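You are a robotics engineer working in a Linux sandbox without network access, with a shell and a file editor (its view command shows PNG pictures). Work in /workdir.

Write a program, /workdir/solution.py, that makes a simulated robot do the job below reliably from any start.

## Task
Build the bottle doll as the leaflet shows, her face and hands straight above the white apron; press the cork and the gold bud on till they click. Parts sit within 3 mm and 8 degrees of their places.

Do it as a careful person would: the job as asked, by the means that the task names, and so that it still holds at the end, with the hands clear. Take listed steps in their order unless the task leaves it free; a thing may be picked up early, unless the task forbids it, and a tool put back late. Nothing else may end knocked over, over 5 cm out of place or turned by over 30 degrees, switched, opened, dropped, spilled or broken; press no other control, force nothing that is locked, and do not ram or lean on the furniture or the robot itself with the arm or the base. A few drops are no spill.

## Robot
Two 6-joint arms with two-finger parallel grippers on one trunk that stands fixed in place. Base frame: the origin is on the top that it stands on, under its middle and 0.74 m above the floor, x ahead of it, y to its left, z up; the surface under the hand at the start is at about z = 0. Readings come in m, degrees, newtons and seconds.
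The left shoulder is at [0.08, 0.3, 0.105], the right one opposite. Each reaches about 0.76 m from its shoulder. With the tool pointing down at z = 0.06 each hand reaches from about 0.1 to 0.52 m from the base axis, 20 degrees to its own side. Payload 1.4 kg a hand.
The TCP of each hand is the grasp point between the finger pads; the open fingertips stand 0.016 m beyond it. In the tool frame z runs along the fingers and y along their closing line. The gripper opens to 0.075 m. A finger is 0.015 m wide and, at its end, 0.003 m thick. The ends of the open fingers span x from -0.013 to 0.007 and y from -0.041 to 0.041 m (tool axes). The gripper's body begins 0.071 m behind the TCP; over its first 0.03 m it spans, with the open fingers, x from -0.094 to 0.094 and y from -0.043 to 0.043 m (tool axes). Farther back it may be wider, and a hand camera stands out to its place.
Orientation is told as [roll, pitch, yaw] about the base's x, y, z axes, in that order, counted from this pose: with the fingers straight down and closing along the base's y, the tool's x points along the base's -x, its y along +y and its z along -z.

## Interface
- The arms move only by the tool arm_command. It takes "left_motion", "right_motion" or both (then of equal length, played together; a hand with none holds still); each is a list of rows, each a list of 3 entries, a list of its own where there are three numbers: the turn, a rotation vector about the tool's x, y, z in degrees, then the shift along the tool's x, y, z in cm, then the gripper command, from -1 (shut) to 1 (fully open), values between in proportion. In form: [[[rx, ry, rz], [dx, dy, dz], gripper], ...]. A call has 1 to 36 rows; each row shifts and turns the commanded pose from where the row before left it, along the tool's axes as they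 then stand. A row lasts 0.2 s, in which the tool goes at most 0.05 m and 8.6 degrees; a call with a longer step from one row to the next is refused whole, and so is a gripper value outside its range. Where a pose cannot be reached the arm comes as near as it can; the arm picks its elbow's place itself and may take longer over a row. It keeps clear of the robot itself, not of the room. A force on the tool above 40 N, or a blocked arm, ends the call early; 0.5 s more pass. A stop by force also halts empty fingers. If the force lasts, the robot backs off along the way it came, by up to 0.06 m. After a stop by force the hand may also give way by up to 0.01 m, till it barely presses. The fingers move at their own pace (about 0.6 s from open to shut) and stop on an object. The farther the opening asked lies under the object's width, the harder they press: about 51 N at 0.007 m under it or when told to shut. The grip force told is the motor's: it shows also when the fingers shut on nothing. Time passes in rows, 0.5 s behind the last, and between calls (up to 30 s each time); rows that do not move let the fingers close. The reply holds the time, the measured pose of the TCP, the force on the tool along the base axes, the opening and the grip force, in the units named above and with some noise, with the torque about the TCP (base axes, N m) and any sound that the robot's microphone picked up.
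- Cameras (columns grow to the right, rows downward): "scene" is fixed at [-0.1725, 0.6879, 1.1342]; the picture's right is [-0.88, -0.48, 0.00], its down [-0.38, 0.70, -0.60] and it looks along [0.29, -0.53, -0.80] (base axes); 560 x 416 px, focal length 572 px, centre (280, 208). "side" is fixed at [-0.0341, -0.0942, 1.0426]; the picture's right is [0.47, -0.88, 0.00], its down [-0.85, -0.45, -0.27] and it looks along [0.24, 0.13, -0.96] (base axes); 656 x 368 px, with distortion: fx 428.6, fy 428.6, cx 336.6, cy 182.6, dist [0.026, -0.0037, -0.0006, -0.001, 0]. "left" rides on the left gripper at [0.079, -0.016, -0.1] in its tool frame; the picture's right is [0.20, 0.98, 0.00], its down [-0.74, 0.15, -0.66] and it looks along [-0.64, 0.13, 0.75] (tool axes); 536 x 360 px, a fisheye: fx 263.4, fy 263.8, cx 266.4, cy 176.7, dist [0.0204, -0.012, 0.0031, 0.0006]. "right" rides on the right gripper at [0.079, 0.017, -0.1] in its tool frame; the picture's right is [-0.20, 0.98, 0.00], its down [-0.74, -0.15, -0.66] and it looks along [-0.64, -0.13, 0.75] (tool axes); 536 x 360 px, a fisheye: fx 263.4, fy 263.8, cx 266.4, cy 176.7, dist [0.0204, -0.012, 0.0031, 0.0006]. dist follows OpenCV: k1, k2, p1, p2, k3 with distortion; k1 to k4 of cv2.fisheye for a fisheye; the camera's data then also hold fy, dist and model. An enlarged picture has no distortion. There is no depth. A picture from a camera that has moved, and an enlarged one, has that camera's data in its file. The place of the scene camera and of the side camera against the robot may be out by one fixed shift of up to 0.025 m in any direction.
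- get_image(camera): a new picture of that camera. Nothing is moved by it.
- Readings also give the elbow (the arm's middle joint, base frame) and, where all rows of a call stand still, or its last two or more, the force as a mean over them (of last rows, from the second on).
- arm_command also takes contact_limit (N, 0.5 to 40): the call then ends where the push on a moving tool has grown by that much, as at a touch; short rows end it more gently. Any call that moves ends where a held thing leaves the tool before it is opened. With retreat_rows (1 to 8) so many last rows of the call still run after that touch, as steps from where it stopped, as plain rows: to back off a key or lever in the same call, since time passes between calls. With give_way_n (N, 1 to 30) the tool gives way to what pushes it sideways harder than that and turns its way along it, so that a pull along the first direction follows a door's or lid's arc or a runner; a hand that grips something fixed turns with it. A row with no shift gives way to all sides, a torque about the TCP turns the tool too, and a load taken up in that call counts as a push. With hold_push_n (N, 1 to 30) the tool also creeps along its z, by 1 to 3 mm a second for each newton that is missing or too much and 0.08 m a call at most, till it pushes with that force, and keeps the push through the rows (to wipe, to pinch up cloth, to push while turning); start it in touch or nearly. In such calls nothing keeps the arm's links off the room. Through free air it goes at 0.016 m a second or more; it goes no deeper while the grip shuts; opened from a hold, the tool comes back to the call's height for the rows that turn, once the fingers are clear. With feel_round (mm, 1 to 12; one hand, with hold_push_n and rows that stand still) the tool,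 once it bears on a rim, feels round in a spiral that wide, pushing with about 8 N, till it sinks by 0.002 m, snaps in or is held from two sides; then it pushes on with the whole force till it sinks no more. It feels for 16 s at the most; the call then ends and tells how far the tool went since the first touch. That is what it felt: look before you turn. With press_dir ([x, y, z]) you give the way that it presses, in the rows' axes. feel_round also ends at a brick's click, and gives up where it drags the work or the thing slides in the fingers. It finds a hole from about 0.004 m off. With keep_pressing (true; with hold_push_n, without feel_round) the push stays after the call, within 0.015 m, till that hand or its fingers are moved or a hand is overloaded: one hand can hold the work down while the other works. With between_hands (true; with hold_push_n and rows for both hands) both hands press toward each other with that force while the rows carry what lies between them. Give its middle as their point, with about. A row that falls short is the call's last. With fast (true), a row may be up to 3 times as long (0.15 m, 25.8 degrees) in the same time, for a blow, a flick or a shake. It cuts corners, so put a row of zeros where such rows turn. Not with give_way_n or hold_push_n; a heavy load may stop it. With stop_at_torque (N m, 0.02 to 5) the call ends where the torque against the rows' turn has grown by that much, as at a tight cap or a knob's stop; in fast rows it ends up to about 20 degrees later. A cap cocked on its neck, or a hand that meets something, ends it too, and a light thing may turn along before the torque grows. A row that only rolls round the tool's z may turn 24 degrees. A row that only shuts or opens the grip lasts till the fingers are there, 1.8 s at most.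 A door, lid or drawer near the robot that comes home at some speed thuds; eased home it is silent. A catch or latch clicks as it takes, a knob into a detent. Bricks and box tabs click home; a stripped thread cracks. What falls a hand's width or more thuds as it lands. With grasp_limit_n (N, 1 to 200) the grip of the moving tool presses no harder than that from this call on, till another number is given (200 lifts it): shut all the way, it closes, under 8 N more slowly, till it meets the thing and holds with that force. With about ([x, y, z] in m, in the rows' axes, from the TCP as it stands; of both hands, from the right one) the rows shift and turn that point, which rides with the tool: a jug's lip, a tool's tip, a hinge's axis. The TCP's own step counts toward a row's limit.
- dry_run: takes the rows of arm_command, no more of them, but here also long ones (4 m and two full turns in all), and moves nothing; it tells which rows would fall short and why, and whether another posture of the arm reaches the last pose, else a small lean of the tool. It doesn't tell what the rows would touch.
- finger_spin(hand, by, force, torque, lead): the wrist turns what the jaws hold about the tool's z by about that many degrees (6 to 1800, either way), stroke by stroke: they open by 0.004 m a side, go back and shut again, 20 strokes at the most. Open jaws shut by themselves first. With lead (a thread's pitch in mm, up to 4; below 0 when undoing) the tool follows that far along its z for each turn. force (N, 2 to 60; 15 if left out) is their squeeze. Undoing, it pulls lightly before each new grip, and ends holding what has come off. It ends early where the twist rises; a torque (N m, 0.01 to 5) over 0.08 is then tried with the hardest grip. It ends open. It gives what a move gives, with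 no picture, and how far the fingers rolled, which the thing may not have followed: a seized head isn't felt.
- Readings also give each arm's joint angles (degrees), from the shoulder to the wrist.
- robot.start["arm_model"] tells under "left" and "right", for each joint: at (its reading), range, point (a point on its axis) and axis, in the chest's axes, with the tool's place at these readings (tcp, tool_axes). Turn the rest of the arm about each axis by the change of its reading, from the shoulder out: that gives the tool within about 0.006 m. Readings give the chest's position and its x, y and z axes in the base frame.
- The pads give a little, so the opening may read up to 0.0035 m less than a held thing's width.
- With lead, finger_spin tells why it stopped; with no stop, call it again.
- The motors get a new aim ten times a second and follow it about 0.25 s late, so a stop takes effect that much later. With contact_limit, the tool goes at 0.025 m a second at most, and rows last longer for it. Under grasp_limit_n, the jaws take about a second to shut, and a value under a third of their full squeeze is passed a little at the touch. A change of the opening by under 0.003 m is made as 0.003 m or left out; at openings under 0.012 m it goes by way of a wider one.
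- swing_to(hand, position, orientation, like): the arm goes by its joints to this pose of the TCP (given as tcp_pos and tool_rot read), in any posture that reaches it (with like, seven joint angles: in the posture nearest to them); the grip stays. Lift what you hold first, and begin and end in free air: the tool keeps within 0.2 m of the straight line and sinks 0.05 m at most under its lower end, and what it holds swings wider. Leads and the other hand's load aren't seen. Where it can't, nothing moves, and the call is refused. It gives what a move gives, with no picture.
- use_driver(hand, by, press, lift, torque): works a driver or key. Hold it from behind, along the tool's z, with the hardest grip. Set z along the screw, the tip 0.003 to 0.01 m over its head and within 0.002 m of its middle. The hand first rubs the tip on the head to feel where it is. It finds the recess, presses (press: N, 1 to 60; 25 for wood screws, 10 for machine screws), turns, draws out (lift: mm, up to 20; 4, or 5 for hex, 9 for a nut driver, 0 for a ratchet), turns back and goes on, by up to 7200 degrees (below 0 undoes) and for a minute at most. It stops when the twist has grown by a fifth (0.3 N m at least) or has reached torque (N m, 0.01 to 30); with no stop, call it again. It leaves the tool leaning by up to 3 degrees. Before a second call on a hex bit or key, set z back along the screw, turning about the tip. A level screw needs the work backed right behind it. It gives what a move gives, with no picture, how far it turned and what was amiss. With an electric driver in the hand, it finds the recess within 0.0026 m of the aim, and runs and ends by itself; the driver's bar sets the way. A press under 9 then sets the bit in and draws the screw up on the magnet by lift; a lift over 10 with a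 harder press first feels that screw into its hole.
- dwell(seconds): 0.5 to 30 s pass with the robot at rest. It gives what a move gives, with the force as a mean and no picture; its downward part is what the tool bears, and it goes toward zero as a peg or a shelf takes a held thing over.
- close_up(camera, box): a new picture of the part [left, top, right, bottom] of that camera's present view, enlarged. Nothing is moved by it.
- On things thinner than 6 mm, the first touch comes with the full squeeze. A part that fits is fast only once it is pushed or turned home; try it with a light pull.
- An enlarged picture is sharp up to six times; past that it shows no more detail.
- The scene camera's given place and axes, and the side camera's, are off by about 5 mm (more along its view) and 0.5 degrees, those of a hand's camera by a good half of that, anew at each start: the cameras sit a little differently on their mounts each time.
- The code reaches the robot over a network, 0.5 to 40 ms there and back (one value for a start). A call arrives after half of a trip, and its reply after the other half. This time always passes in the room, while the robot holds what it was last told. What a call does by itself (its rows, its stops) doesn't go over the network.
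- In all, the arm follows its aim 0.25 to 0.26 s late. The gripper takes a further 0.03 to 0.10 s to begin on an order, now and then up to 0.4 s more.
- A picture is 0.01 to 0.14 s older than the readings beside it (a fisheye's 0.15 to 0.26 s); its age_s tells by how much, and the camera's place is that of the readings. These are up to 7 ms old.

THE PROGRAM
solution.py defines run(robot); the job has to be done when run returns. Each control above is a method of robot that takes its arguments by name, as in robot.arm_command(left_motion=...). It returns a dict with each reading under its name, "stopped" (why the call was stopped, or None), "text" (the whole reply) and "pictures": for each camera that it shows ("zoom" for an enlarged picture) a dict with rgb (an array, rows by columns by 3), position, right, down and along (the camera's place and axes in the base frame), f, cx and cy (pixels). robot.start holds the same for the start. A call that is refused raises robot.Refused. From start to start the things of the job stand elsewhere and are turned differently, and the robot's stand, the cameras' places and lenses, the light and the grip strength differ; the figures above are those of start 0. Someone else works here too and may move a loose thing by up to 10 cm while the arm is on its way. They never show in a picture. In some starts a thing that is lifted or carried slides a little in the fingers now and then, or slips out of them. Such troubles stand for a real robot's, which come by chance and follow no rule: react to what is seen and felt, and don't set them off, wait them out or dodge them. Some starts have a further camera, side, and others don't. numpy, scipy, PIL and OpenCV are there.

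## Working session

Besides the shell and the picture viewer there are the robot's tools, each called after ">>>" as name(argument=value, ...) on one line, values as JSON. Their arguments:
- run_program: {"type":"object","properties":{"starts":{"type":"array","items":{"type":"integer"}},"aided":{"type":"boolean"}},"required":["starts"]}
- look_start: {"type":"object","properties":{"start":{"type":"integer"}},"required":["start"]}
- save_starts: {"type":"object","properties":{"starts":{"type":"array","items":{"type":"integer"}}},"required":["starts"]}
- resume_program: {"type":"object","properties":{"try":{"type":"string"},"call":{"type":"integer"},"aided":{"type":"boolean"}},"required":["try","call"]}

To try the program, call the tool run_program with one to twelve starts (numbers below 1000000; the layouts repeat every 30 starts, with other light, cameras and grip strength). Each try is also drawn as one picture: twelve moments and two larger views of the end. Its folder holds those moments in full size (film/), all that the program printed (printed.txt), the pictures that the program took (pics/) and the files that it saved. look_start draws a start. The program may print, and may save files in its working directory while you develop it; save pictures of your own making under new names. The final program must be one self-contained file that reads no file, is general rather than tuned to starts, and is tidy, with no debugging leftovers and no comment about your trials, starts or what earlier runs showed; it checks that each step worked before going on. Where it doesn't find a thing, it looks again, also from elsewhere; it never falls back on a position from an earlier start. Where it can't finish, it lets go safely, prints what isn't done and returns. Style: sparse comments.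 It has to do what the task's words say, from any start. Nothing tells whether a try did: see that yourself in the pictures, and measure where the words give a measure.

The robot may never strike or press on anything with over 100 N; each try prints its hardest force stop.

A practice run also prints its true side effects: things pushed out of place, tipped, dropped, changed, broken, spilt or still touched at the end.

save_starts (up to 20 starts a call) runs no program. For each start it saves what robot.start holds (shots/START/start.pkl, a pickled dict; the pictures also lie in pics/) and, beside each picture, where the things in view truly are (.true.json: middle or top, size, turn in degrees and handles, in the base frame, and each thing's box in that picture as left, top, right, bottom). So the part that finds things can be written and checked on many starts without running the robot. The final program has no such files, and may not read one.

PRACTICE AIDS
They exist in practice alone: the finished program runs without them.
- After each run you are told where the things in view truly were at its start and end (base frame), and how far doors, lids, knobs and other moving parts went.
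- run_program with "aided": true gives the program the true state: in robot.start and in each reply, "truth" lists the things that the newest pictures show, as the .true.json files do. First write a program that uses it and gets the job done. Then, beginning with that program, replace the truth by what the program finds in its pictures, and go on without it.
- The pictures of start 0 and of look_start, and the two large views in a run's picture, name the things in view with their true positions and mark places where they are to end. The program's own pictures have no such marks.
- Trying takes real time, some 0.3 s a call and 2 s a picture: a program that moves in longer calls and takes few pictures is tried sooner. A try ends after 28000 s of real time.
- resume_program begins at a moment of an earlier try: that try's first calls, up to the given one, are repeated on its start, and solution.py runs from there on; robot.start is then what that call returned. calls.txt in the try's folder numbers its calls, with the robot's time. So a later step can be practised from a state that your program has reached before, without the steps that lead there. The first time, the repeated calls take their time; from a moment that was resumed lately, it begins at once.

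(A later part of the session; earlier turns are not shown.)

```bash
cd /workdir; ls -R runs | head -80; cat runs/003_start0/printed.txt | head -30; cat runs/003_start0/calls.txt
```

```text
runs:
003_start0

runs/003_start0:
calls.txt
film
film.png
pics
printed.txt
solution.py

runs/003_start0/film:
00_0s.png
01_0s.png
02_0s.png
03_0s.png
04_0s.png
05_0s.png
06_0s.png
07_0s.png
08_0s.png
09_0s.png
10_0s.png
11_0s.png

runs/003_start0/pics:
000_left.json
000_left.png
000_right.json
000_right.png
000_scene.json
000_scene.png
000_side.json
000_side.png
001_zoom.json
001_zoom.png
002_zoom.json
002_zoom.png
003_zoom.json
003_zoom.png
004_zoom.json
004_zoom.png
005_zoom.json
005_zoom.png
006_zoom.json
006_zoom.png
007_zoom.json
007_zoom.png
008_zoom.json
008_zoom.png
009_zoom.json
009_zoom.png
010_zoom.json
010_zoom.png
011_zoom.json
011_zoom.png
012_zoom.json
012_zoom.png
013_zoom.json
013_zoom.png
014_zoom.json
014_zoom.png
015_zoom.json
015_zoom.png
016_zoom.json
016_zoom.png
scene [50, 35, 240, 210] (416, 560, 3) {'position': array([-0.1725,  0.6879,  1.1342]), 'right': array([-0.8768, -0.4809,  0.    ]), 'down': array([-0.3829,  0.6981, -0.605 ]), 'along': array([ 0.2909, -0.5304, -0.7962]), 'f': 1358.5, 'cx': 600.9, 'cy': 411.2, 'age_s': 0.038}
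scene [50, 90, 150, 190] (416, 560, 3) {'position': array([-0.1725,  0.6879,  1.1342]), 'right': array([-0.8768, -0.4809,  0.    ]), 'down': array([-0.3829,  0.6981, -0.605 ]), 'along': array([ 0.2909, -0.5304, -0.7962]), 'f': 2377.3, 'cx': 1028.8, 'cy': 490.9, 'age_s': 0.025}
scene [120, 35, 220, 135] (416, 560, 3) {'position': array([-0.1725,  0.6879,  1.1342]), 'right': array([-0.8768, -0.4809,  0.    ]), 'down': array([-0.3829,  0.6981, -0.605 ]), 'along': array([ 0.2909, -0.5304, -0.7962]), 'f': 2377.3, 'cx': 737.6, 'cy': 719.7, 'age_s': 0.045}
scene [130, 90, 230, 190] (416, 560, 3) {'position': array([-0.1725,  0.6879,  1.1342]), 'right': array([-0.8768, -0.4809,  0.    ]), 'down': array([-0.3829,  0.6981, -0.605 ]), 'along': array([ 0.2909, -0.5304, -0.7962]), 'f': 2377.3, 'cx': 696.0, 'cy': 490.9, 'age_s': 0.031}
scene [70, 130, 170, 215] (416, 560, 3) {'position': array([-0.1725,  0.6879,  1.1342]), 'right': array([-0.8768, -0.4809,  0.    ]), 'down': array([-0.3829,  0.6981, -0.605 ]), 'along': array([ 0.2909, -0.5304, -0.7962]), 'f': 2796.9, 'cx': 1063.1, 'cy': 381.7, 'age_s': 0.051}
scene [180, 155, 250, 225] (416, 560, 3) {'position': array([-0.1725,  0.6879,  1.1342]), 'right': array([-0.8768, -0.4809,  0.    ]), 'down': array([-0.3829,  0.6981, -0.605 ]), 'along': array([ 0.2909, -0.5304, -0.7962]), 'f': 3396.2, 'cx': 666.3, 'cy': 315.0, 'age_s': 0.028}
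scene [110, 245, 215, 360] (416, 560, 3) {'position': array([-0.1725,  0.6879,  1.1342]), 'right': array([-0.8768, -0.4809,  0.    ]), 'down': array([-0.3829,  0.6981, -0.605 ]), 'along': array([ 0.2909, -0.5304, -0.7962]), 'f': 2067.2, 'cx': 705.0, 'cy': -133.8, 'age_s': 0.038}
scene [280, 110, 370, 205] (416, 560, 3) {'position': array([-0.1725,  0.6879,  1.1342]), 'right': array([-0.8768, -0.4809,  0.    ]), 'down': array([-0.3829,  0.6981, -0.605 ]), 'along': array([ 0.2909, -0.5304, -0.7962]), 'f': 2502.5, 'cx': 82.9, 'cy': 429.1, 'age_s': 0.025}
side [330, 0, 550, 145] (373, 656, 3) {'position': array([-0.0341, -0.0942,  1.0426]), 'right': array([ 0.4657, -0.8849,  0.    ]), 'down': array([-0.8521, -0.4484, -0.27  ]), 'along': array([ 0.2389,  0.1257, -0.9629]), 'f': 1107.7, 'cx': 62.0, 'cy': 469.4, 'age_s': 0.034}
side [335, 0, 445, 85] (373, 656, 3) {'position': array([-0.0341, -0.0942,  1.0426]), 'right': array([ 0.4657, -0.8849,  0.    ]), 'down': array([-0.8521, -0.4484, -0.27  ]), 'along': array([ 0.2389,  0.1257, -0.9629]), 'f': 1896.0, 'cx': 92.1, 'cy': 803.5, 'age_s': 0.044}
side [440, 0, 550, 85] (373, 656, 3) {'position': array([-0.0341, -0.0942,  1.0426]), 'right': array([ 0.4657, -0.8849,  0.    ]), 'down': array([-0.8521, -0.4484, -0.27  ]), 'along': array([ 0.2389,  0.1257, -0.9629]), 'f': 1888.7, 'cx': -366.2, 'cy': 799.7, 'age_s': 0.041}
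side [335, 50, 445, 135] (373, 656, 3) {'position': array([-0.0341, -0.0942,  1.0426]), 'right': array([ 0.4657, -0.8849,  0.    ]), 'down': array([-0.8521, -0.4484, -0.27  ]), 'along': array([ 0.2389,  0.1257, -0.9629]), 'f': 1886.9, 'cx': 93.2, 'cy': 582.0, 'age_s': 0.037}
side [430, 60, 540, 145] (373, 656, 3) {'position': array([-0.0341, -0.0942,  1.0426]), 'right': array([ 0.4657, -0.8849,  0.    ]), 'down': array([-0.8521, -0.4484, -0.27  ]), 'along': array([ 0.2389,  0.1257, -0.9629]), 'f': 1883.3, 'cx': -321.7, 'cy': 536.9, 'age_s': 0.047}
side [220, 65, 320, 145] (373, 656, 3) {'position': array([-0.0341, -0.0942,  1.0426]), 'right': array([ 0.4657, -0.8849,  0.    ]), 'down': array([-0.8521, -0.4484, -0.27  ]), 'along': array([ 0.2389,  0.1257, -0.9629]), 'f': 2002.2, 'cx': 638.1, 'cy': 548.0, 'age_s': 0.034}
side [360, 100, 450, 170] (373, 656, 3) {'position': array([-0.0341, -0.0942,  1.0426]), 'right': array([ 0.4657, -0.8849,  0.    ]), 'down': array([-0.8521, -0.4484, -0.27  ]), 'along': array([ 0.2389,  0.1257, -0.9629]), 'f': 2286.2, 'cx': -36.7, 'cy': 440.1, 'age_s': 0.054}
side [380, 200, 470, 280] (373, 656, 3) {'position': array([-0.0341, -0.0942,  1.0426]), 'right': array([ 0.4657, -0.8849,  0.    ]), 'down': array([-0.8521, -0.4484, -0.27  ]), 'along': array([ 0.2389,  0.1257, -0.9629]), 'f': 2000.2, 'cx': -84.0, 'cy': -81.3, 'age_s': 0.031}
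4.67 times; it has an f, cx and cy of its own
1 0.1 s close_up
2 0.1 s close_up
3 0.1 s close_up
4 0.1 s close_up
5 0.2 s close_up
6 0.2 s close_up
7 0.2 s close_up
8 0.2 s close_up
9 0.2 s close_up
10 0.2 s close_up
11 0.3 s close_up
12 0.3 s close_up
13 0.3 s close_up
14 0.3 s close_up
15 0.3 s close_up
16 0.4 s close_up
```

View /workdir/runs/003_start0/film.png

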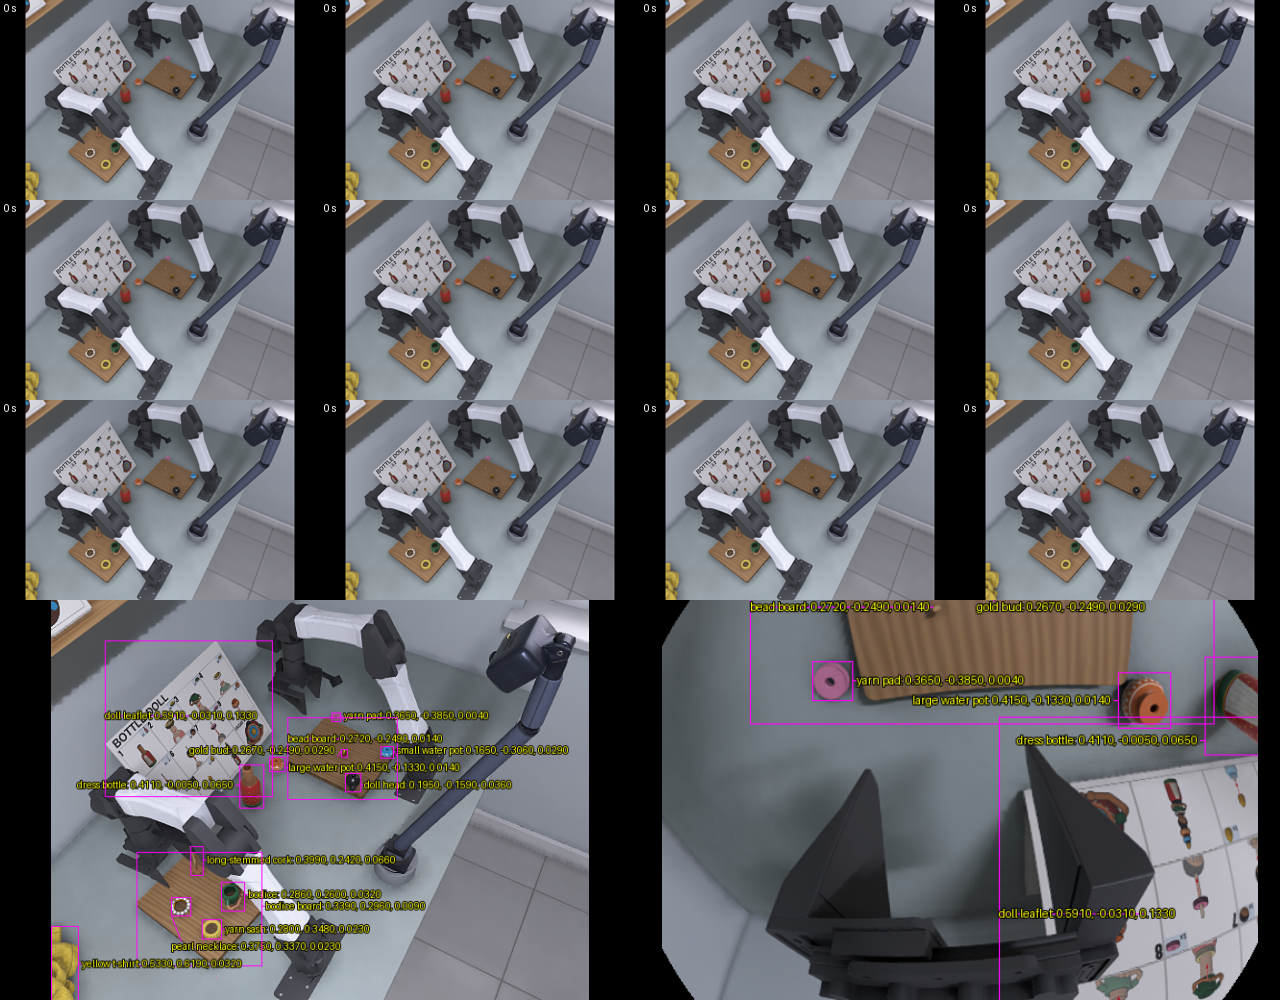

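```bash
cd /workdir; cat > tools/mont.py <<'E'
import sys
from PIL import Image, ImageDraw
def mont(files,out,cols=2,scale=1.0,label=True):
    ims=[Image.open(f).convert('RGB') if isinstance(f,str) else f for f in files]
    ims=[i.resize((int(i.width*scale),int(i.height*scale)),Image.LANCZOS) for i in ims]
    w=max(i.width for i in ims);h=max(i.height for i in ims)
    rows=(len(ims)+cols-1)//cols
    M=Image.new('RGB',(w*cols,h*rows))
    for k,i in enumerate(ims):
        if label and isinstance(files[k],str):
            ImageDraw.Draw(i).text((2,2),'/'.join(files[k].split('/')[-3:]).replace('/pics',''),fill=(255,255,0))
        M.paste(i,((k%cols)*w,(k//cols)*h))
    M.save(out)
if __name__=='__main__':
    mont(sys.argv[4:],sys.argv[1],int(sys.argv[2]),float(sys.argv[3]))
E
P=runs/003_start0/pics; python3 tools/mont.py /tmp/a.png 2 1.1 $P/009_zoom.png $P/010_zoom.png $P/011_zoom.png $P/012_zoom.png $P/013_zoom.png $P/001_zoom.png;  python3 tools/mont.py /tmp/b.png 2 1.1 $P/006_zoom.png $P/007_zoom.png $P/008_zoom.png $P/014_zoom.png $P/015_zoom.png $P/016_zoom.png
```

```text
(no output)
```

View /tmp/a.png

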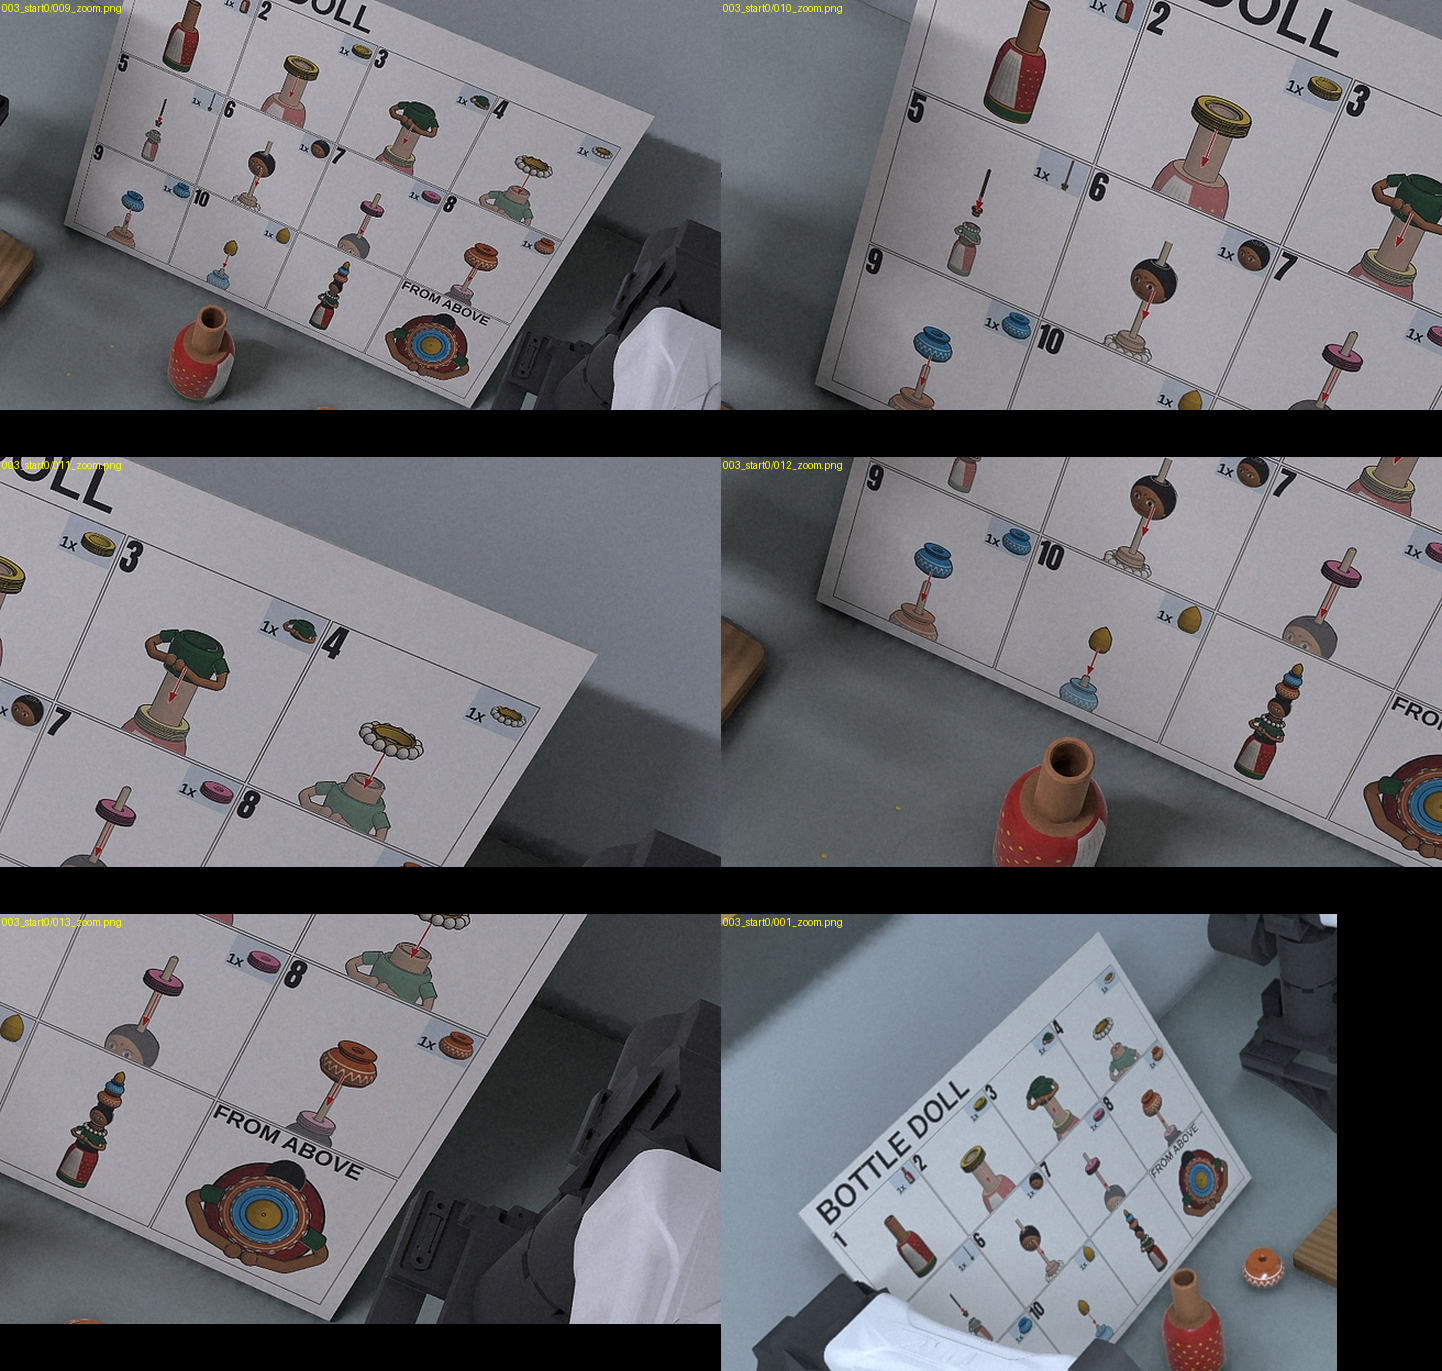

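View /tmp/b.png

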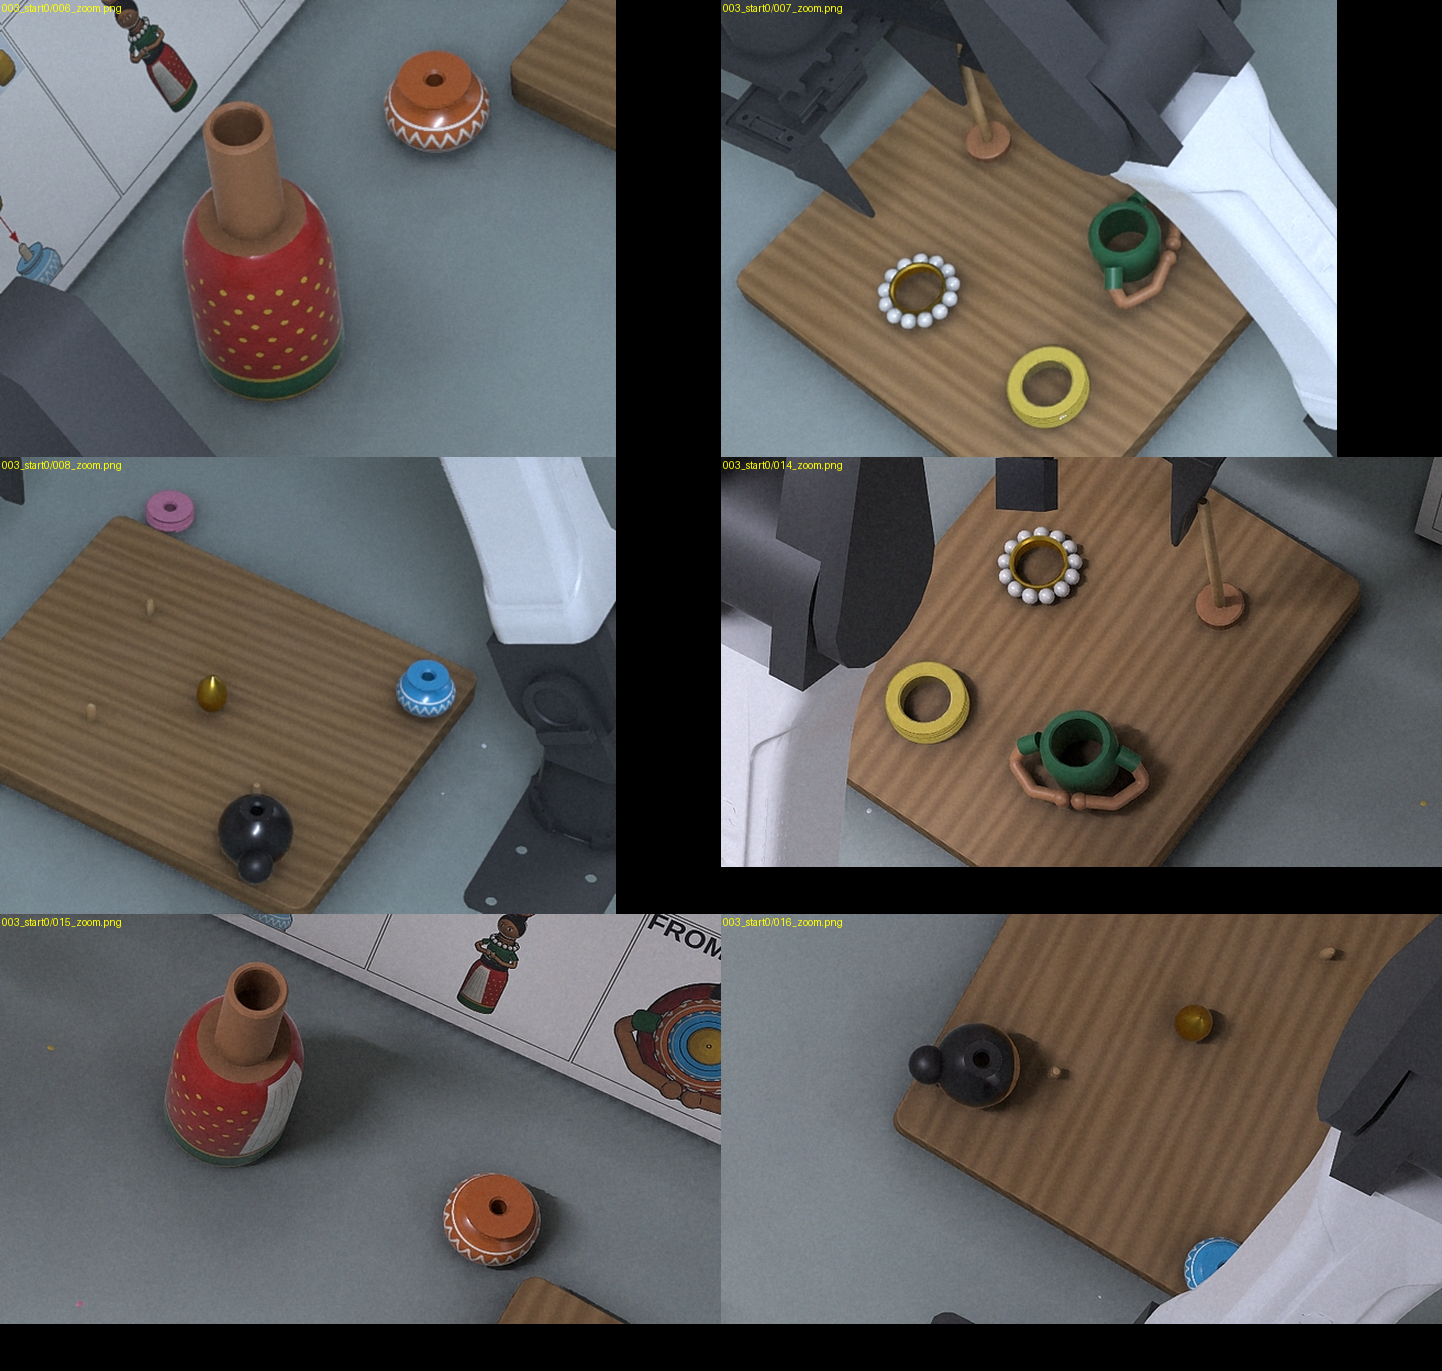

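```bash
cd /workdir; cat > tools/lay.py <<'E'
import json,glob,pickle,numpy as np
for s in range(40):
    th={}
    for f in glob.glob(f'shots/{s}/pics/*.true.json'):
        for t in json.load(open(f))['things']: th[t['name']]=t
    st=pickle.load(open(f'shots/{s}/start.pkl','rb'))
    def f(n):
        t=th.get(n)
        if not t: return 'MISSING'.ljust(24)
        c=t['centre']
        return f"{c[0]*1000:3.0f},{c[1]*1000:4.0f},{c[2]*1000:2.0f} y{t['yaw']:4.0f} t{t['tilt']:3d}"
    print(f'{s:2d}','S' if 'side' in st['pictures'] else '-',' | '.join(f(n) for n in ['dress bottle','doll head','yarn pad','large water pot','small water pot','gold bud']))
print()
for s in range(40):
    th={}
    for f in glob.glob(f'shots/{s}/pics/*.true.json'):
        for t in json.load(open(f))['things']: th[t['name']]=t
    st=pickle.load(open(f'shots/{s}/start.pkl','rb'))
    def f(n):
        t=th.get(n)
        if not t: return 'MISSING'.ljust(24)
        c=t['centre']
        return f"{c[0]*1000:3.0f},{c[1]*1000:4.0f} y{t['yaw']:4.0f} t{t['tilt']}"
    print(f'{s:2d}',' | '.join(f(n) for n in ['long-stemmed cork','bodice board','bead board','doll leaflet']),[ (np.round(v['position'],2).tolist()) for k,v in st['pictures'].items() if k in('scene','side')],[n for n in th if n not in ('dress bottle','doll head','yarn pad','large water pot','small water pot','gold bud','long-stemmed cork','bodice board','bead board','doll leaflet','yarn sash','bodice','pearl necklace')])
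E
python3 tools/lay.py
```

```text
 0 S 411,  -5,65 y -15 t  0 | 195,-159,36 y  27 t  0 | 365,-385, 4 y  71 t180 | 415,-133,14 y-117 t  0 | 165,-306,29 y  40 t  0 | 267,-249,29 y  86 t  0
 1 S 365,   7,65 y-156 t  0 | 284, -64,17 y 156 t 39 | 247,-364,22 y  46 t  0 | 368,-223,32 y-164 t  0 | 178,-369,29 y 147 t  0 | 270,-262,29 y  96 t  0
 2 S 445,  -4,65 y  41 t  0 | 336,-300,37 y -15 t  4 | 407,-380,22 y -61 t  0 | 533,-395,17 y  17 t 18 | 540,-352,14 y-118 t113 | 392,-335,29 y  86 t  0
 3 S 406,-143,65 y 100 t  0 | 312,-150,17 y-125 t 90 | 209,-274,22 y -33 t  0 | 272,-374,32 y-167 t  0 | 210,-329,29 y-168 t  0 | 262,-319,29 y  76 t  0
 4 S 328, -94,65 y 134 t  0 | 329,-287,36 y-160 t  0 | 474,-439, 4 y 174 t  0 | 447,-313,32 y-134 t  0 | 367,-453,13 y  34 t 19 | 340,-339,29 y  96 t  0
 5 S 284, -19,65 y -69 t  0 | 475,-145,17 y 140 t 93 | 273,-291,22 y   3 t  0 | 399,-286,32 y -74 t  0 | 288,-173,29 y-113 t  0 | 295,-244,29 y 116 t  0
 6 S 274,  34,65 y 159 t  0 | 491,-171,17 y 142 t 93 | 291,-369,22 y  77 t  0 | 201,-221,32 y 139 t  0 | 214,-335,29 y  84 t  0 | 288,-289,29 y 101 t  0
 7 S 345,  70,65 y 105 t  0 | 288,-122,36 y  45 t  0 | 247,-304,14 y 165 t 59 | 169,-226,32 y  82 t  0 | 381,-231,29 y  84 t  0 | 264,-198,29 y  88 t  0
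 8 S 410,  -4,65 y 177 t  0 | 231,-112,16 y  84 t141 | 490,-273, 4 y-128 t180 | 437,-217,32 y -81 t  0 | 345,-133,11 y-134 t  0 | 335,-250,29 y  95 t  0
 9 S 402,-155,65 y -19 t  0 | 437,-458,36 y-151 t  0 | 345,-419,22 y 171 t  0 | 276,-261,19 y-173 t 35 | 224,-389,29 y  -8 t  0 | 324,-374,29 y 100 t  0
10 S 471,  19,65 y -69 t  0 | 274,-370,36 y   9 t  0 | 226,-305,22 y  44 t  0 | 328,-231,32 y 179 t  0 | 369,-323,29 y-128 t  0 | 331,-300,29 y  67 t  0
11 S 432,   6,65 y -72 t  0 | 381,-228,36 y  42 t  0 | 383,-323,22 y -65 t  0 | 218,-179,32 y -36 t  0 | 250,-350,29 y  31 t  0 | 267,-288,29 y  69 t  0
12 S 385,   5,65 y  11 t  0 | 305,-188,36 y-116 t  0 | 227,-195,22 y  71 t  0 | 348,-354,32 y-133 t  0 | 348, -88,11 y  39 t  0 | 311,-265,29 y 111 t  0
13 S 374,  97,65 y  92 t  0 | 246,-287,36 y  -7 t  0 | 356,-253,22 y  25 t  0 | 408,-125,20 y 168 t 54 | 414,-237,29 y 166 t  0 | 303,-235,29 y 116 t  0
14 S 311,  71,65 y 132 t  0 | 500, -95,36 y  -4 t  0 | 472,-200,22 y  58 t  0 | 478,-267,32 y 125 t  0 | 373,-144,29 y  -6 t  0 | 390,-182,29 y  84 t  0
15 S 309,  97,65 y -14 t  0 | 261,-310,36 y -32 t  0 | 340,-325,22 y 171 t  0 | 419,-236,32 y -42 t  0 | 288,-130,15 y 152 t 60 | 325,-240,29 y 103 t  0
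16 S 335,  96,65 y 169 t  0 | 290,-207,36 y  34 t  0 | 290,-320,13 y 179 t 45 | 391,-241,32 y-165 t  0 | 261, -92,14 y-173 t 30 | 336,-191,29 y 107 t  0
17 S 444,  36,65 y   0 t  0 | 167,-140,36 y  20 t  0 | 233,-212,22 y 111 t  0 | 340,-281,32 y 162 t  0 | 405, -63,14 y  10 t113 | 268,-151,29 y  71 t  0
18 S 424,  40,65 y  15 t  0 | 372,-168,36 y   2 t  0 | 287,-135,22 y -46 t  0 | 257,-318,32 y -68 t  0 | 356,-312,29 y -72 t  0 | 289,-239,29 y 117 t  0
19 S 475, -39,65 y  87 t  0 | 273,-114,36 y  34 t  0 | 386,-301,14 y   0 t 52 | 407,-145,32 y-114 t  0 | 215,-218,29 y 142 t  0 | 291,-203,29 y  96 t  0
20 S 383, 118,65 y-158 t  0 | 297, -68,36 y-128 t  0 | 270,-230,14 y-179 t 54 | 456, -41,21 y 104 t 62 | 419,-137,29 y 180 t  0 | 307,-127,29 y  82 t  0
21 S 467,  53,65 y -99 t  0 | 380,-126,36 y -14 t  0 | 318, -32,22 y  25 t  0 | 310,-262,18 y-139 t 31 | 274, -97,29 y  33 t  0 | 275,-147,29 y 110 t  0
22 S 379,  73,65 y  53 t  0 | 395,-245,36 y 114 t  0 | 472,-118, 4 y-170 t  0 | 301,-257,32 y -53 t  0 | 369,-111,29 y  23 t  0 | 311,-177,29 y  69 t  0
23 S 319,  23,65 y-145 t  0 | 413,-306,36 y 142 t  0 | 407,-228,22 y-126 t  0 | 256,-302,32 y 169 t  0 | 475,-190,11 y 118 t  0 | 329,-206,29 y  89 t  0
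24 S 391, -89,65 y -16 t  0 | 265,-223,36 y-119 t  0 | 333,-414,13 y 130 t 47 | 483,-209,18 y 173 t113 | 384,-438,16 y  -2 t 66 | 329,-293,29 y  68 t  0
25 S 351,  26,65 y  78 t  0 | 471,-109,16 y -98 t141 | 380,-392,22 y -57 t  0 | 308,-365,32 y 125 t  0 | 317,-422,29 y 111 t  0 | 376,-306,29 y 108 t  0
26 S 329, -18,65 y -44 t  0 | 261,-212,36 y -53 t  0 | 345,-183,14 y  56 t 56 | 212,-322,32 y -69 t  0 | 378,-249,29 y-123 t  0 | 264,-291,29 y  89 t  0
27 S 432, -85,65 y 126 t  0 | 323,-375,36 y 121 t  0 | 491,-248, 4 y  78 t180 | 555,-369,18 y 162 t113 | 359,-266,29 y  25 t  0 | 370,-347,29 y 114 t  0
28 S 281,-167,65 y-120 t  0 | 474,-468,16 y  78 t141 | 329,-275, 4 y-160 t180 | 328,-399,32 y -82 t  0 | 385,-318,29 y -87 t  0 | 264,-393,29 y  80 t  0
29 S 387,  47,65 y -96 t  0 | 309, -97,36 y  38 t  0 | 212,-194,22 y 166 t  0 | 436,-215,32 y-128 t  0 | 416,-300,29 y  73 t  0 | 317,-188,29 y  75 t  0
30 S 411,  -5,65 y -15 t  0 | 195,-159,36 y  27 t  0 | 365,-385, 4 y  71 t180 | 415,-133,14 y-117 t  0 | 165,-306,29 y  40 t  0 | 267,-249,29 y  86 t  0
31 S 365,   7,65 y-156 t  0 | 284, -64,17 y 156 t 39 | 247,-364,22 y  46 t  0 | 368,-223,32 y-164 t  0 | 178,-369,29 y 147 t  0 | 270,-262,29 y  96 t  0
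32 S 445,  -4,65 y  41 t  0 | 336,-300,37 y -15 t  4 | 407,-380,22 y -61 t  0 | 533,-395,17 y  17 t 18 | 540,-352,14 y-118 t113 | 392,-335,29 y  86 t  0
33 S 406,-143,65 y 100 t  0 | 312,-150,17 y-125 t 90 | 209,-274,22 y -33 t  0 | 272,-374,32 y-167 t  0 | 210,-329,29 y-168 t  0 | 262,-319,29 y  76 t  0
34 S 328, -94,65 y 134 t  0 | 329,-287,36 y-160 t  0 | 474,-439, 4 y 174 t  0 | 447,-313,32 y-134 t  0 | 367,-453,13 y  34 t 19 | 340,-339,29 y  96 t  0
35 S 284, -19,65 y -69 t  0 | 475,-145,17 y 140 t 93 | 273,-291,22 y   3 t  0 | 399,-286,32 y -74 t  0 | 288,-173,29 y-113 t  0 | 295,-244,29 y 116 t  0
36 S 274,  34,65 y 159 t  0 | 491,-171,17 y 142 t 93 | 291,-369,22 y  77 t  0 | 201,-221,32 y 139 t  0 | 214,-335,29 y  84 t  0 | 288,-289,29 y 101 t  0
37 S 345,  70,65 y 105 t  0 | 288,-122,36 y  45 t  0 | 247,-304,14 y 165 t 59 | 169,-226,32 y  82 t  0 | 381,-231,29 y  84 t  0 | 264,-198,29 y  88 t  0
38 S 410,  -4,65 y 177 t  0 | 231,-112,16 y  84 t141 | 490,-273, 4 y-128 t180 | 437,-217,32 y -81 t  0 | 345,-133,11 y-134 t  0 | 335,-250,29 y  95 t  0
39 S 402,-155,65 y -19 t  0 | 437,-458,36 y-151 t  0 | 345,-419,22 y 171 t  0 | 276,-261,19 y-173 t 35 | 224,-389,29 y  -8 t  0 | 324,-374,29 y 100 t  0

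 0 399, 242 y  83 t1 | 339, 296 y -97 t0 | 272,-249 y -94 t0 | 591, -31 y -89 t0 [[-0.17, 0.69, 1.13], [-0.03, -0.09, 1.04]] ['yellow t-shirt']
 1 465, 206 y  86 t0 | 403, 255 y -94 t0 | 275,-262 y -84 t0 | 649,  75 y -89 t0 [[-0.12, -0.65, 1.12], [0.27, 0.14, 1.02]] ['yellow t-shirt']
 2 480, 138 y  90 t0 | 415, 183 y -90 t0 | 397,-335 y -94 t0 | 653, -50 y -89 t0 [[-0.04, -0.32, 1.36], [0.22, 0.37, 1.36]] ['yellow t-shirt']
 3 388, 135 y  89 t0 | 323, 181 y -91 t0 | 266,-320 y-104 t0 | 601,-123 y -93 t0 [[-0.38, 0.81, 1.35], [0.01, 0.1, 0.97]] ['yellow t-shirt']
 4 464, 151 y  90 t0 | 398, 195 y -90 t0 | 345,-338 y -84 t0 | 620,-157 y -81 t0 [[-0.12, -0.7, 1.17], [0.51, -0.07, 1.05]] ['yellow t-shirt']
 5 412, 258 y  95 t0 | 343, 297 y -85 t0 | 299,-242 y -64 t0 | 605,  42 y -94 t0 [[-0.11, 0.59, 0.67], [0.08, -0.01, 1.01]] ['yellow t-shirt']
 6 417, 163 y  96 t0 | 348, 201 y -84 t0 | 293,-288 y -79 t0 | 602, -36 y -88 t0 [[-0.49, 0.74, 1.35], [0.02, 0.12, 0.97]] ['yellow t-shirt']
 7 434, 209 y  86 t0 | 372, 258 y -94 t0 | 269,-198 y -92 t0 | 641,  44 y -94 t0 [[-0.22, -0.41, 0.76], [0.09, 0.01, 1.02]] ['yellow t-shirt']
 8 466, 214 y  97 t0 | 396, 251 y -83 t0 | 340,-250 y -85 t0 | 657,  22 y -88 t0 [[-0.49, 0.99, 1.21], [-0.02, -0.04, 1.0]] ['yellow t-shirt']
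 9 432,  97 y 102 t0 | 359, 127 y -78 t0 | 329,-373 y -80 t0 | 633,-154 y -85 t0 [[-0.2, -0.87, 1.04], [-0.09, 0.43, 0.8]] ['yellow t-shirt']
10 471, 164 y  91 t0 | 405, 209 y -89 t0 | 335,-302 y-113 t0 | 659, -61 y -88 t0 [[-0.07, -0.02, 0.61], [0.31, 0.01, 1.06]] ['yellow t-shirt']
11 456, 207 y  85 t0 | 395, 258 y -95 t0 | 272,-290 y-111 t0 | 642,-119 y -92 t0 [[-0.25, 0.89, 1.41], [0.02, 0.05, 1.01]] ['yellow t-shirt']
12 422, 261 y 100 t0 | 350, 294 y -80 t0 | 315,-264 y -69 t0 | 602,  50 y -90 t0 [[-0.16, 0.55, 0.67], [-0.06, 0.03, 0.97]] ['yellow t-shirt']
13 402, 262 y 108 t0 | 327, 285 y -72 t0 | 308,-233 y -64 t0 | 600, -32 y -86 t0 [[0.14, -0.61, 0.75], [-0.91, 1.68, 0.75]] ['yellow t-shirt']
14 450, 323 y 101 t0 | 377, 355 y -79 t0 | 395,-182 y -96 t0 | 654,  69 y -94 t0 [[0.52, 0.56, 0.88], [-0.07, -0.31, 0.89]] ['yellow t-shirt']
15 431, 227 y  76 t0 | 379, 286 y-104 t0 | 330,-239 y -77 t0 | 638, 100 y -90 t0 [[-0.23, 0.55, 0.63], [0.13, 0.05, 1.04]] ['yellow t-shirt']
16 462, 290 y  97 t0 | 392, 327 y -83 t0 | 341,-189 y -73 t0 | 653, 161 y -89 t0 [[-0.17, 0.58, 1.16], [0.08, -0.03, 1.01]] ['yellow t-shirt']
17 452, 320 y 103 t0 | 378, 350 y -77 t0 | 273,-153 y-109 t0 | 645,  91 y -87 t0 [[-0.29, 1.36, 0.98], [-0.02, 0.01, 1.02]] ['yellow t-shirt']
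18 456, 213 y  96 t0 | 387, 252 y -84 t0 | 293,-237 y -63 t0 | 649,  58 y -85 t0 [[0.27, -0.63, 0.79], [-0.85, 0.99, 0.74]] ['yellow t-shirt']
19 432, 205 y  89 t0 | 368, 252 y -91 t0 | 296,-202 y -84 t0 | 638,  67 y -85 t0 [[0.14, 0.55, 0.77], [0.04, -0.02, 0.97]] ['yellow t-shirt']
20 436, 300 y  86 t0 | 374, 349 y -94 t0 | 312,-127 y -98 t0 | 647,  93 y -84 t0 [[0.06, 0.54, 0.83], [0.17, -0.1, 1.0]] ['yellow t-shirt']
21 470, 305 y  96 t0 | 401, 343 y -84 t0 | 279,-145 y -70 t0 | 623,  -7 y -89 t0 [[-0.3, 0.92, 1.4], [0.07, -0.08, 1.0]] ['yellow t-shirt']
22 430, 293 y 100 t0 | 358, 327 y -80 t0 | 315,-179 y-111 t0 | 650, 129 y -92 t0 [[0.32, -0.6, 0.7], [-1.08, 1.47, 0.8]] ['yellow t-shirt']
23 387, 265 y  96 t0 | 318, 303 y -84 t0 | 334,-206 y -91 t0 | 589,  85 y -90 t0 [[-0.07, -0.78, 1.05], [0.07, 0.02, 1.04]] ['yellow t-shirt']
24 442, 200 y  97 t0 | 372, 237 y -83 t0 | 333,-295 y-112 t0 | 642,  -1 y -89 t0 [[-1.0, 1.12, 1.38], [0.11, 0.17, 1.01]] ['yellow t-shirt']
25 448, 221 y 103 t0 | 375, 250 y -77 t0 | 381,-304 y -72 t0 | 650,  20 y -87 t0 [[0.03, -0.52, 0.86], [0.24, 0.07, 1.04]] ['yellow t-shirt']
26 460, 168 y  98 t0 | 390, 204 y -82 t0 | 269,-291 y -91 t0 | 656,-110 y -88 t0 [[-0.29, 0.86, 0.79], [-0.08, 0.04, 0.98]] ['yellow t-shirt']
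27 432,  94 y  86 t0 | 371, 143 y -94 t0 | 374,-345 y -66 t0 | 651,-104 y -88 t0 [[-0.07, -0.01, 0.61], [0.39, 0.03, 1.07]] ['yellow t-shirt']
28 411, 102 y  83 t0 | 352, 154 y -97 t0 | 268,-394 y-100 t0 | 601,-209 y -90 t0 [[0.36, -0.66, 0.91], [-0.1, -0.31, 1.38]] ['yellow t-shirt']
29 393, 306 y  97 t0 | 323, 343 y -83 t0 | 322,-189 y-105 t0 | 603, 142 y -94 t0 [[-0.42, -0.51, 1.03], [0.27, -0.08, 1.06]] ['yellow t-shirt']
30 399, 242 y  83 t1 | 339, 296 y -97 t0 | 272,-249 y -94 t0 | 591, -31 y -89 t0 [[-0.22, 0.78, 1.03], [0.37, -0.01, 1.07]] ['yellow t-shirt']
31 465, 206 y  86 t0 | 403, 255 y -94 t0 | 275,-262 y -84 t0 | 649,  75 y -89 t0 [[-0.41, 0.72, 0.76], [0.15, 0.13, 1.01]] ['yellow t-shirt']
32 480, 138 y  90 t0 | 415, 183 y -90 t0 | 397,-335 y -94 t0 | 653, -50 y -89 t0 [[0.33, 0.15, 1.06], [-0.78, 1.01, 0.76]] ['yellow t-shirt']
33 388, 135 y  89 t0 | 323, 181 y -91 t0 | 266,-320 y-104 t0 | 601,-123 y -93 t0 [[0.46, 1.1, 1.26], [-0.24, 0.66, 0.99]] ['yellow t-shirt']
34 464, 151 y  90 t0 | 398, 195 y -90 t0 | 345,-338 y -84 t0 | 620,-157 y -81 t0 [[0.45, -0.54, 1.33], [-0.54, 0.74, 0.48]] ['yellow t-shirt']
35 412, 258 y  95 t0 | 343, 297 y -85 t0 | 299,-242 y -64 t0 | 605,  42 y -94 t0 [[-0.24, 0.78, 0.95], [0.03, 0.02, 0.99]] ['yellow t-shirt']
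36 417, 163 y  96 t0 | 348, 201 y -84 t0 | 293,-288 y -79 t0 | 602, -36 y -88 t0 [[-0.08, -0.67, 0.62], [-0.08, 0.32, 0.86]] ['yellow t-shirt']
37 434, 209 y  86 t0 | 372, 258 y -94 t0 | 269,-198 y -92 t0 | 641,  44 y -94 t0 [[0.34, -0.63, 0.72], [0.05, 0.03, 1.01]] ['yellow t-shirt']
38 466, 214 y  97 t0 | 396, 251 y -83 t0 | 340,-250 y -85 t0 | 657,  22 y -88 t0 [[-0.27, -0.54, 1.11], [-0.03, 0.03, 0.99]] ['yellow t-shirt']
39 432,  97 y 102 t0 | 359, 127 y -78 t0 | 329,-373 y -80 t0 | 633,-154 y -85 t0 [[-0.1, -0.6, 0.82], [-0.36, 0.42, 0.51]] ['yellow t-shirt']
```

```bash
cd /workdir; python3 tools/mont.py /tmp/a.png 4 0.8 $(for s in 1 2 3 4 5 6 7 8 9 10 13 14 18 22 24 27; do echo shots/$s/pics/000_scene.png; done)
```

```text
(no output)
```

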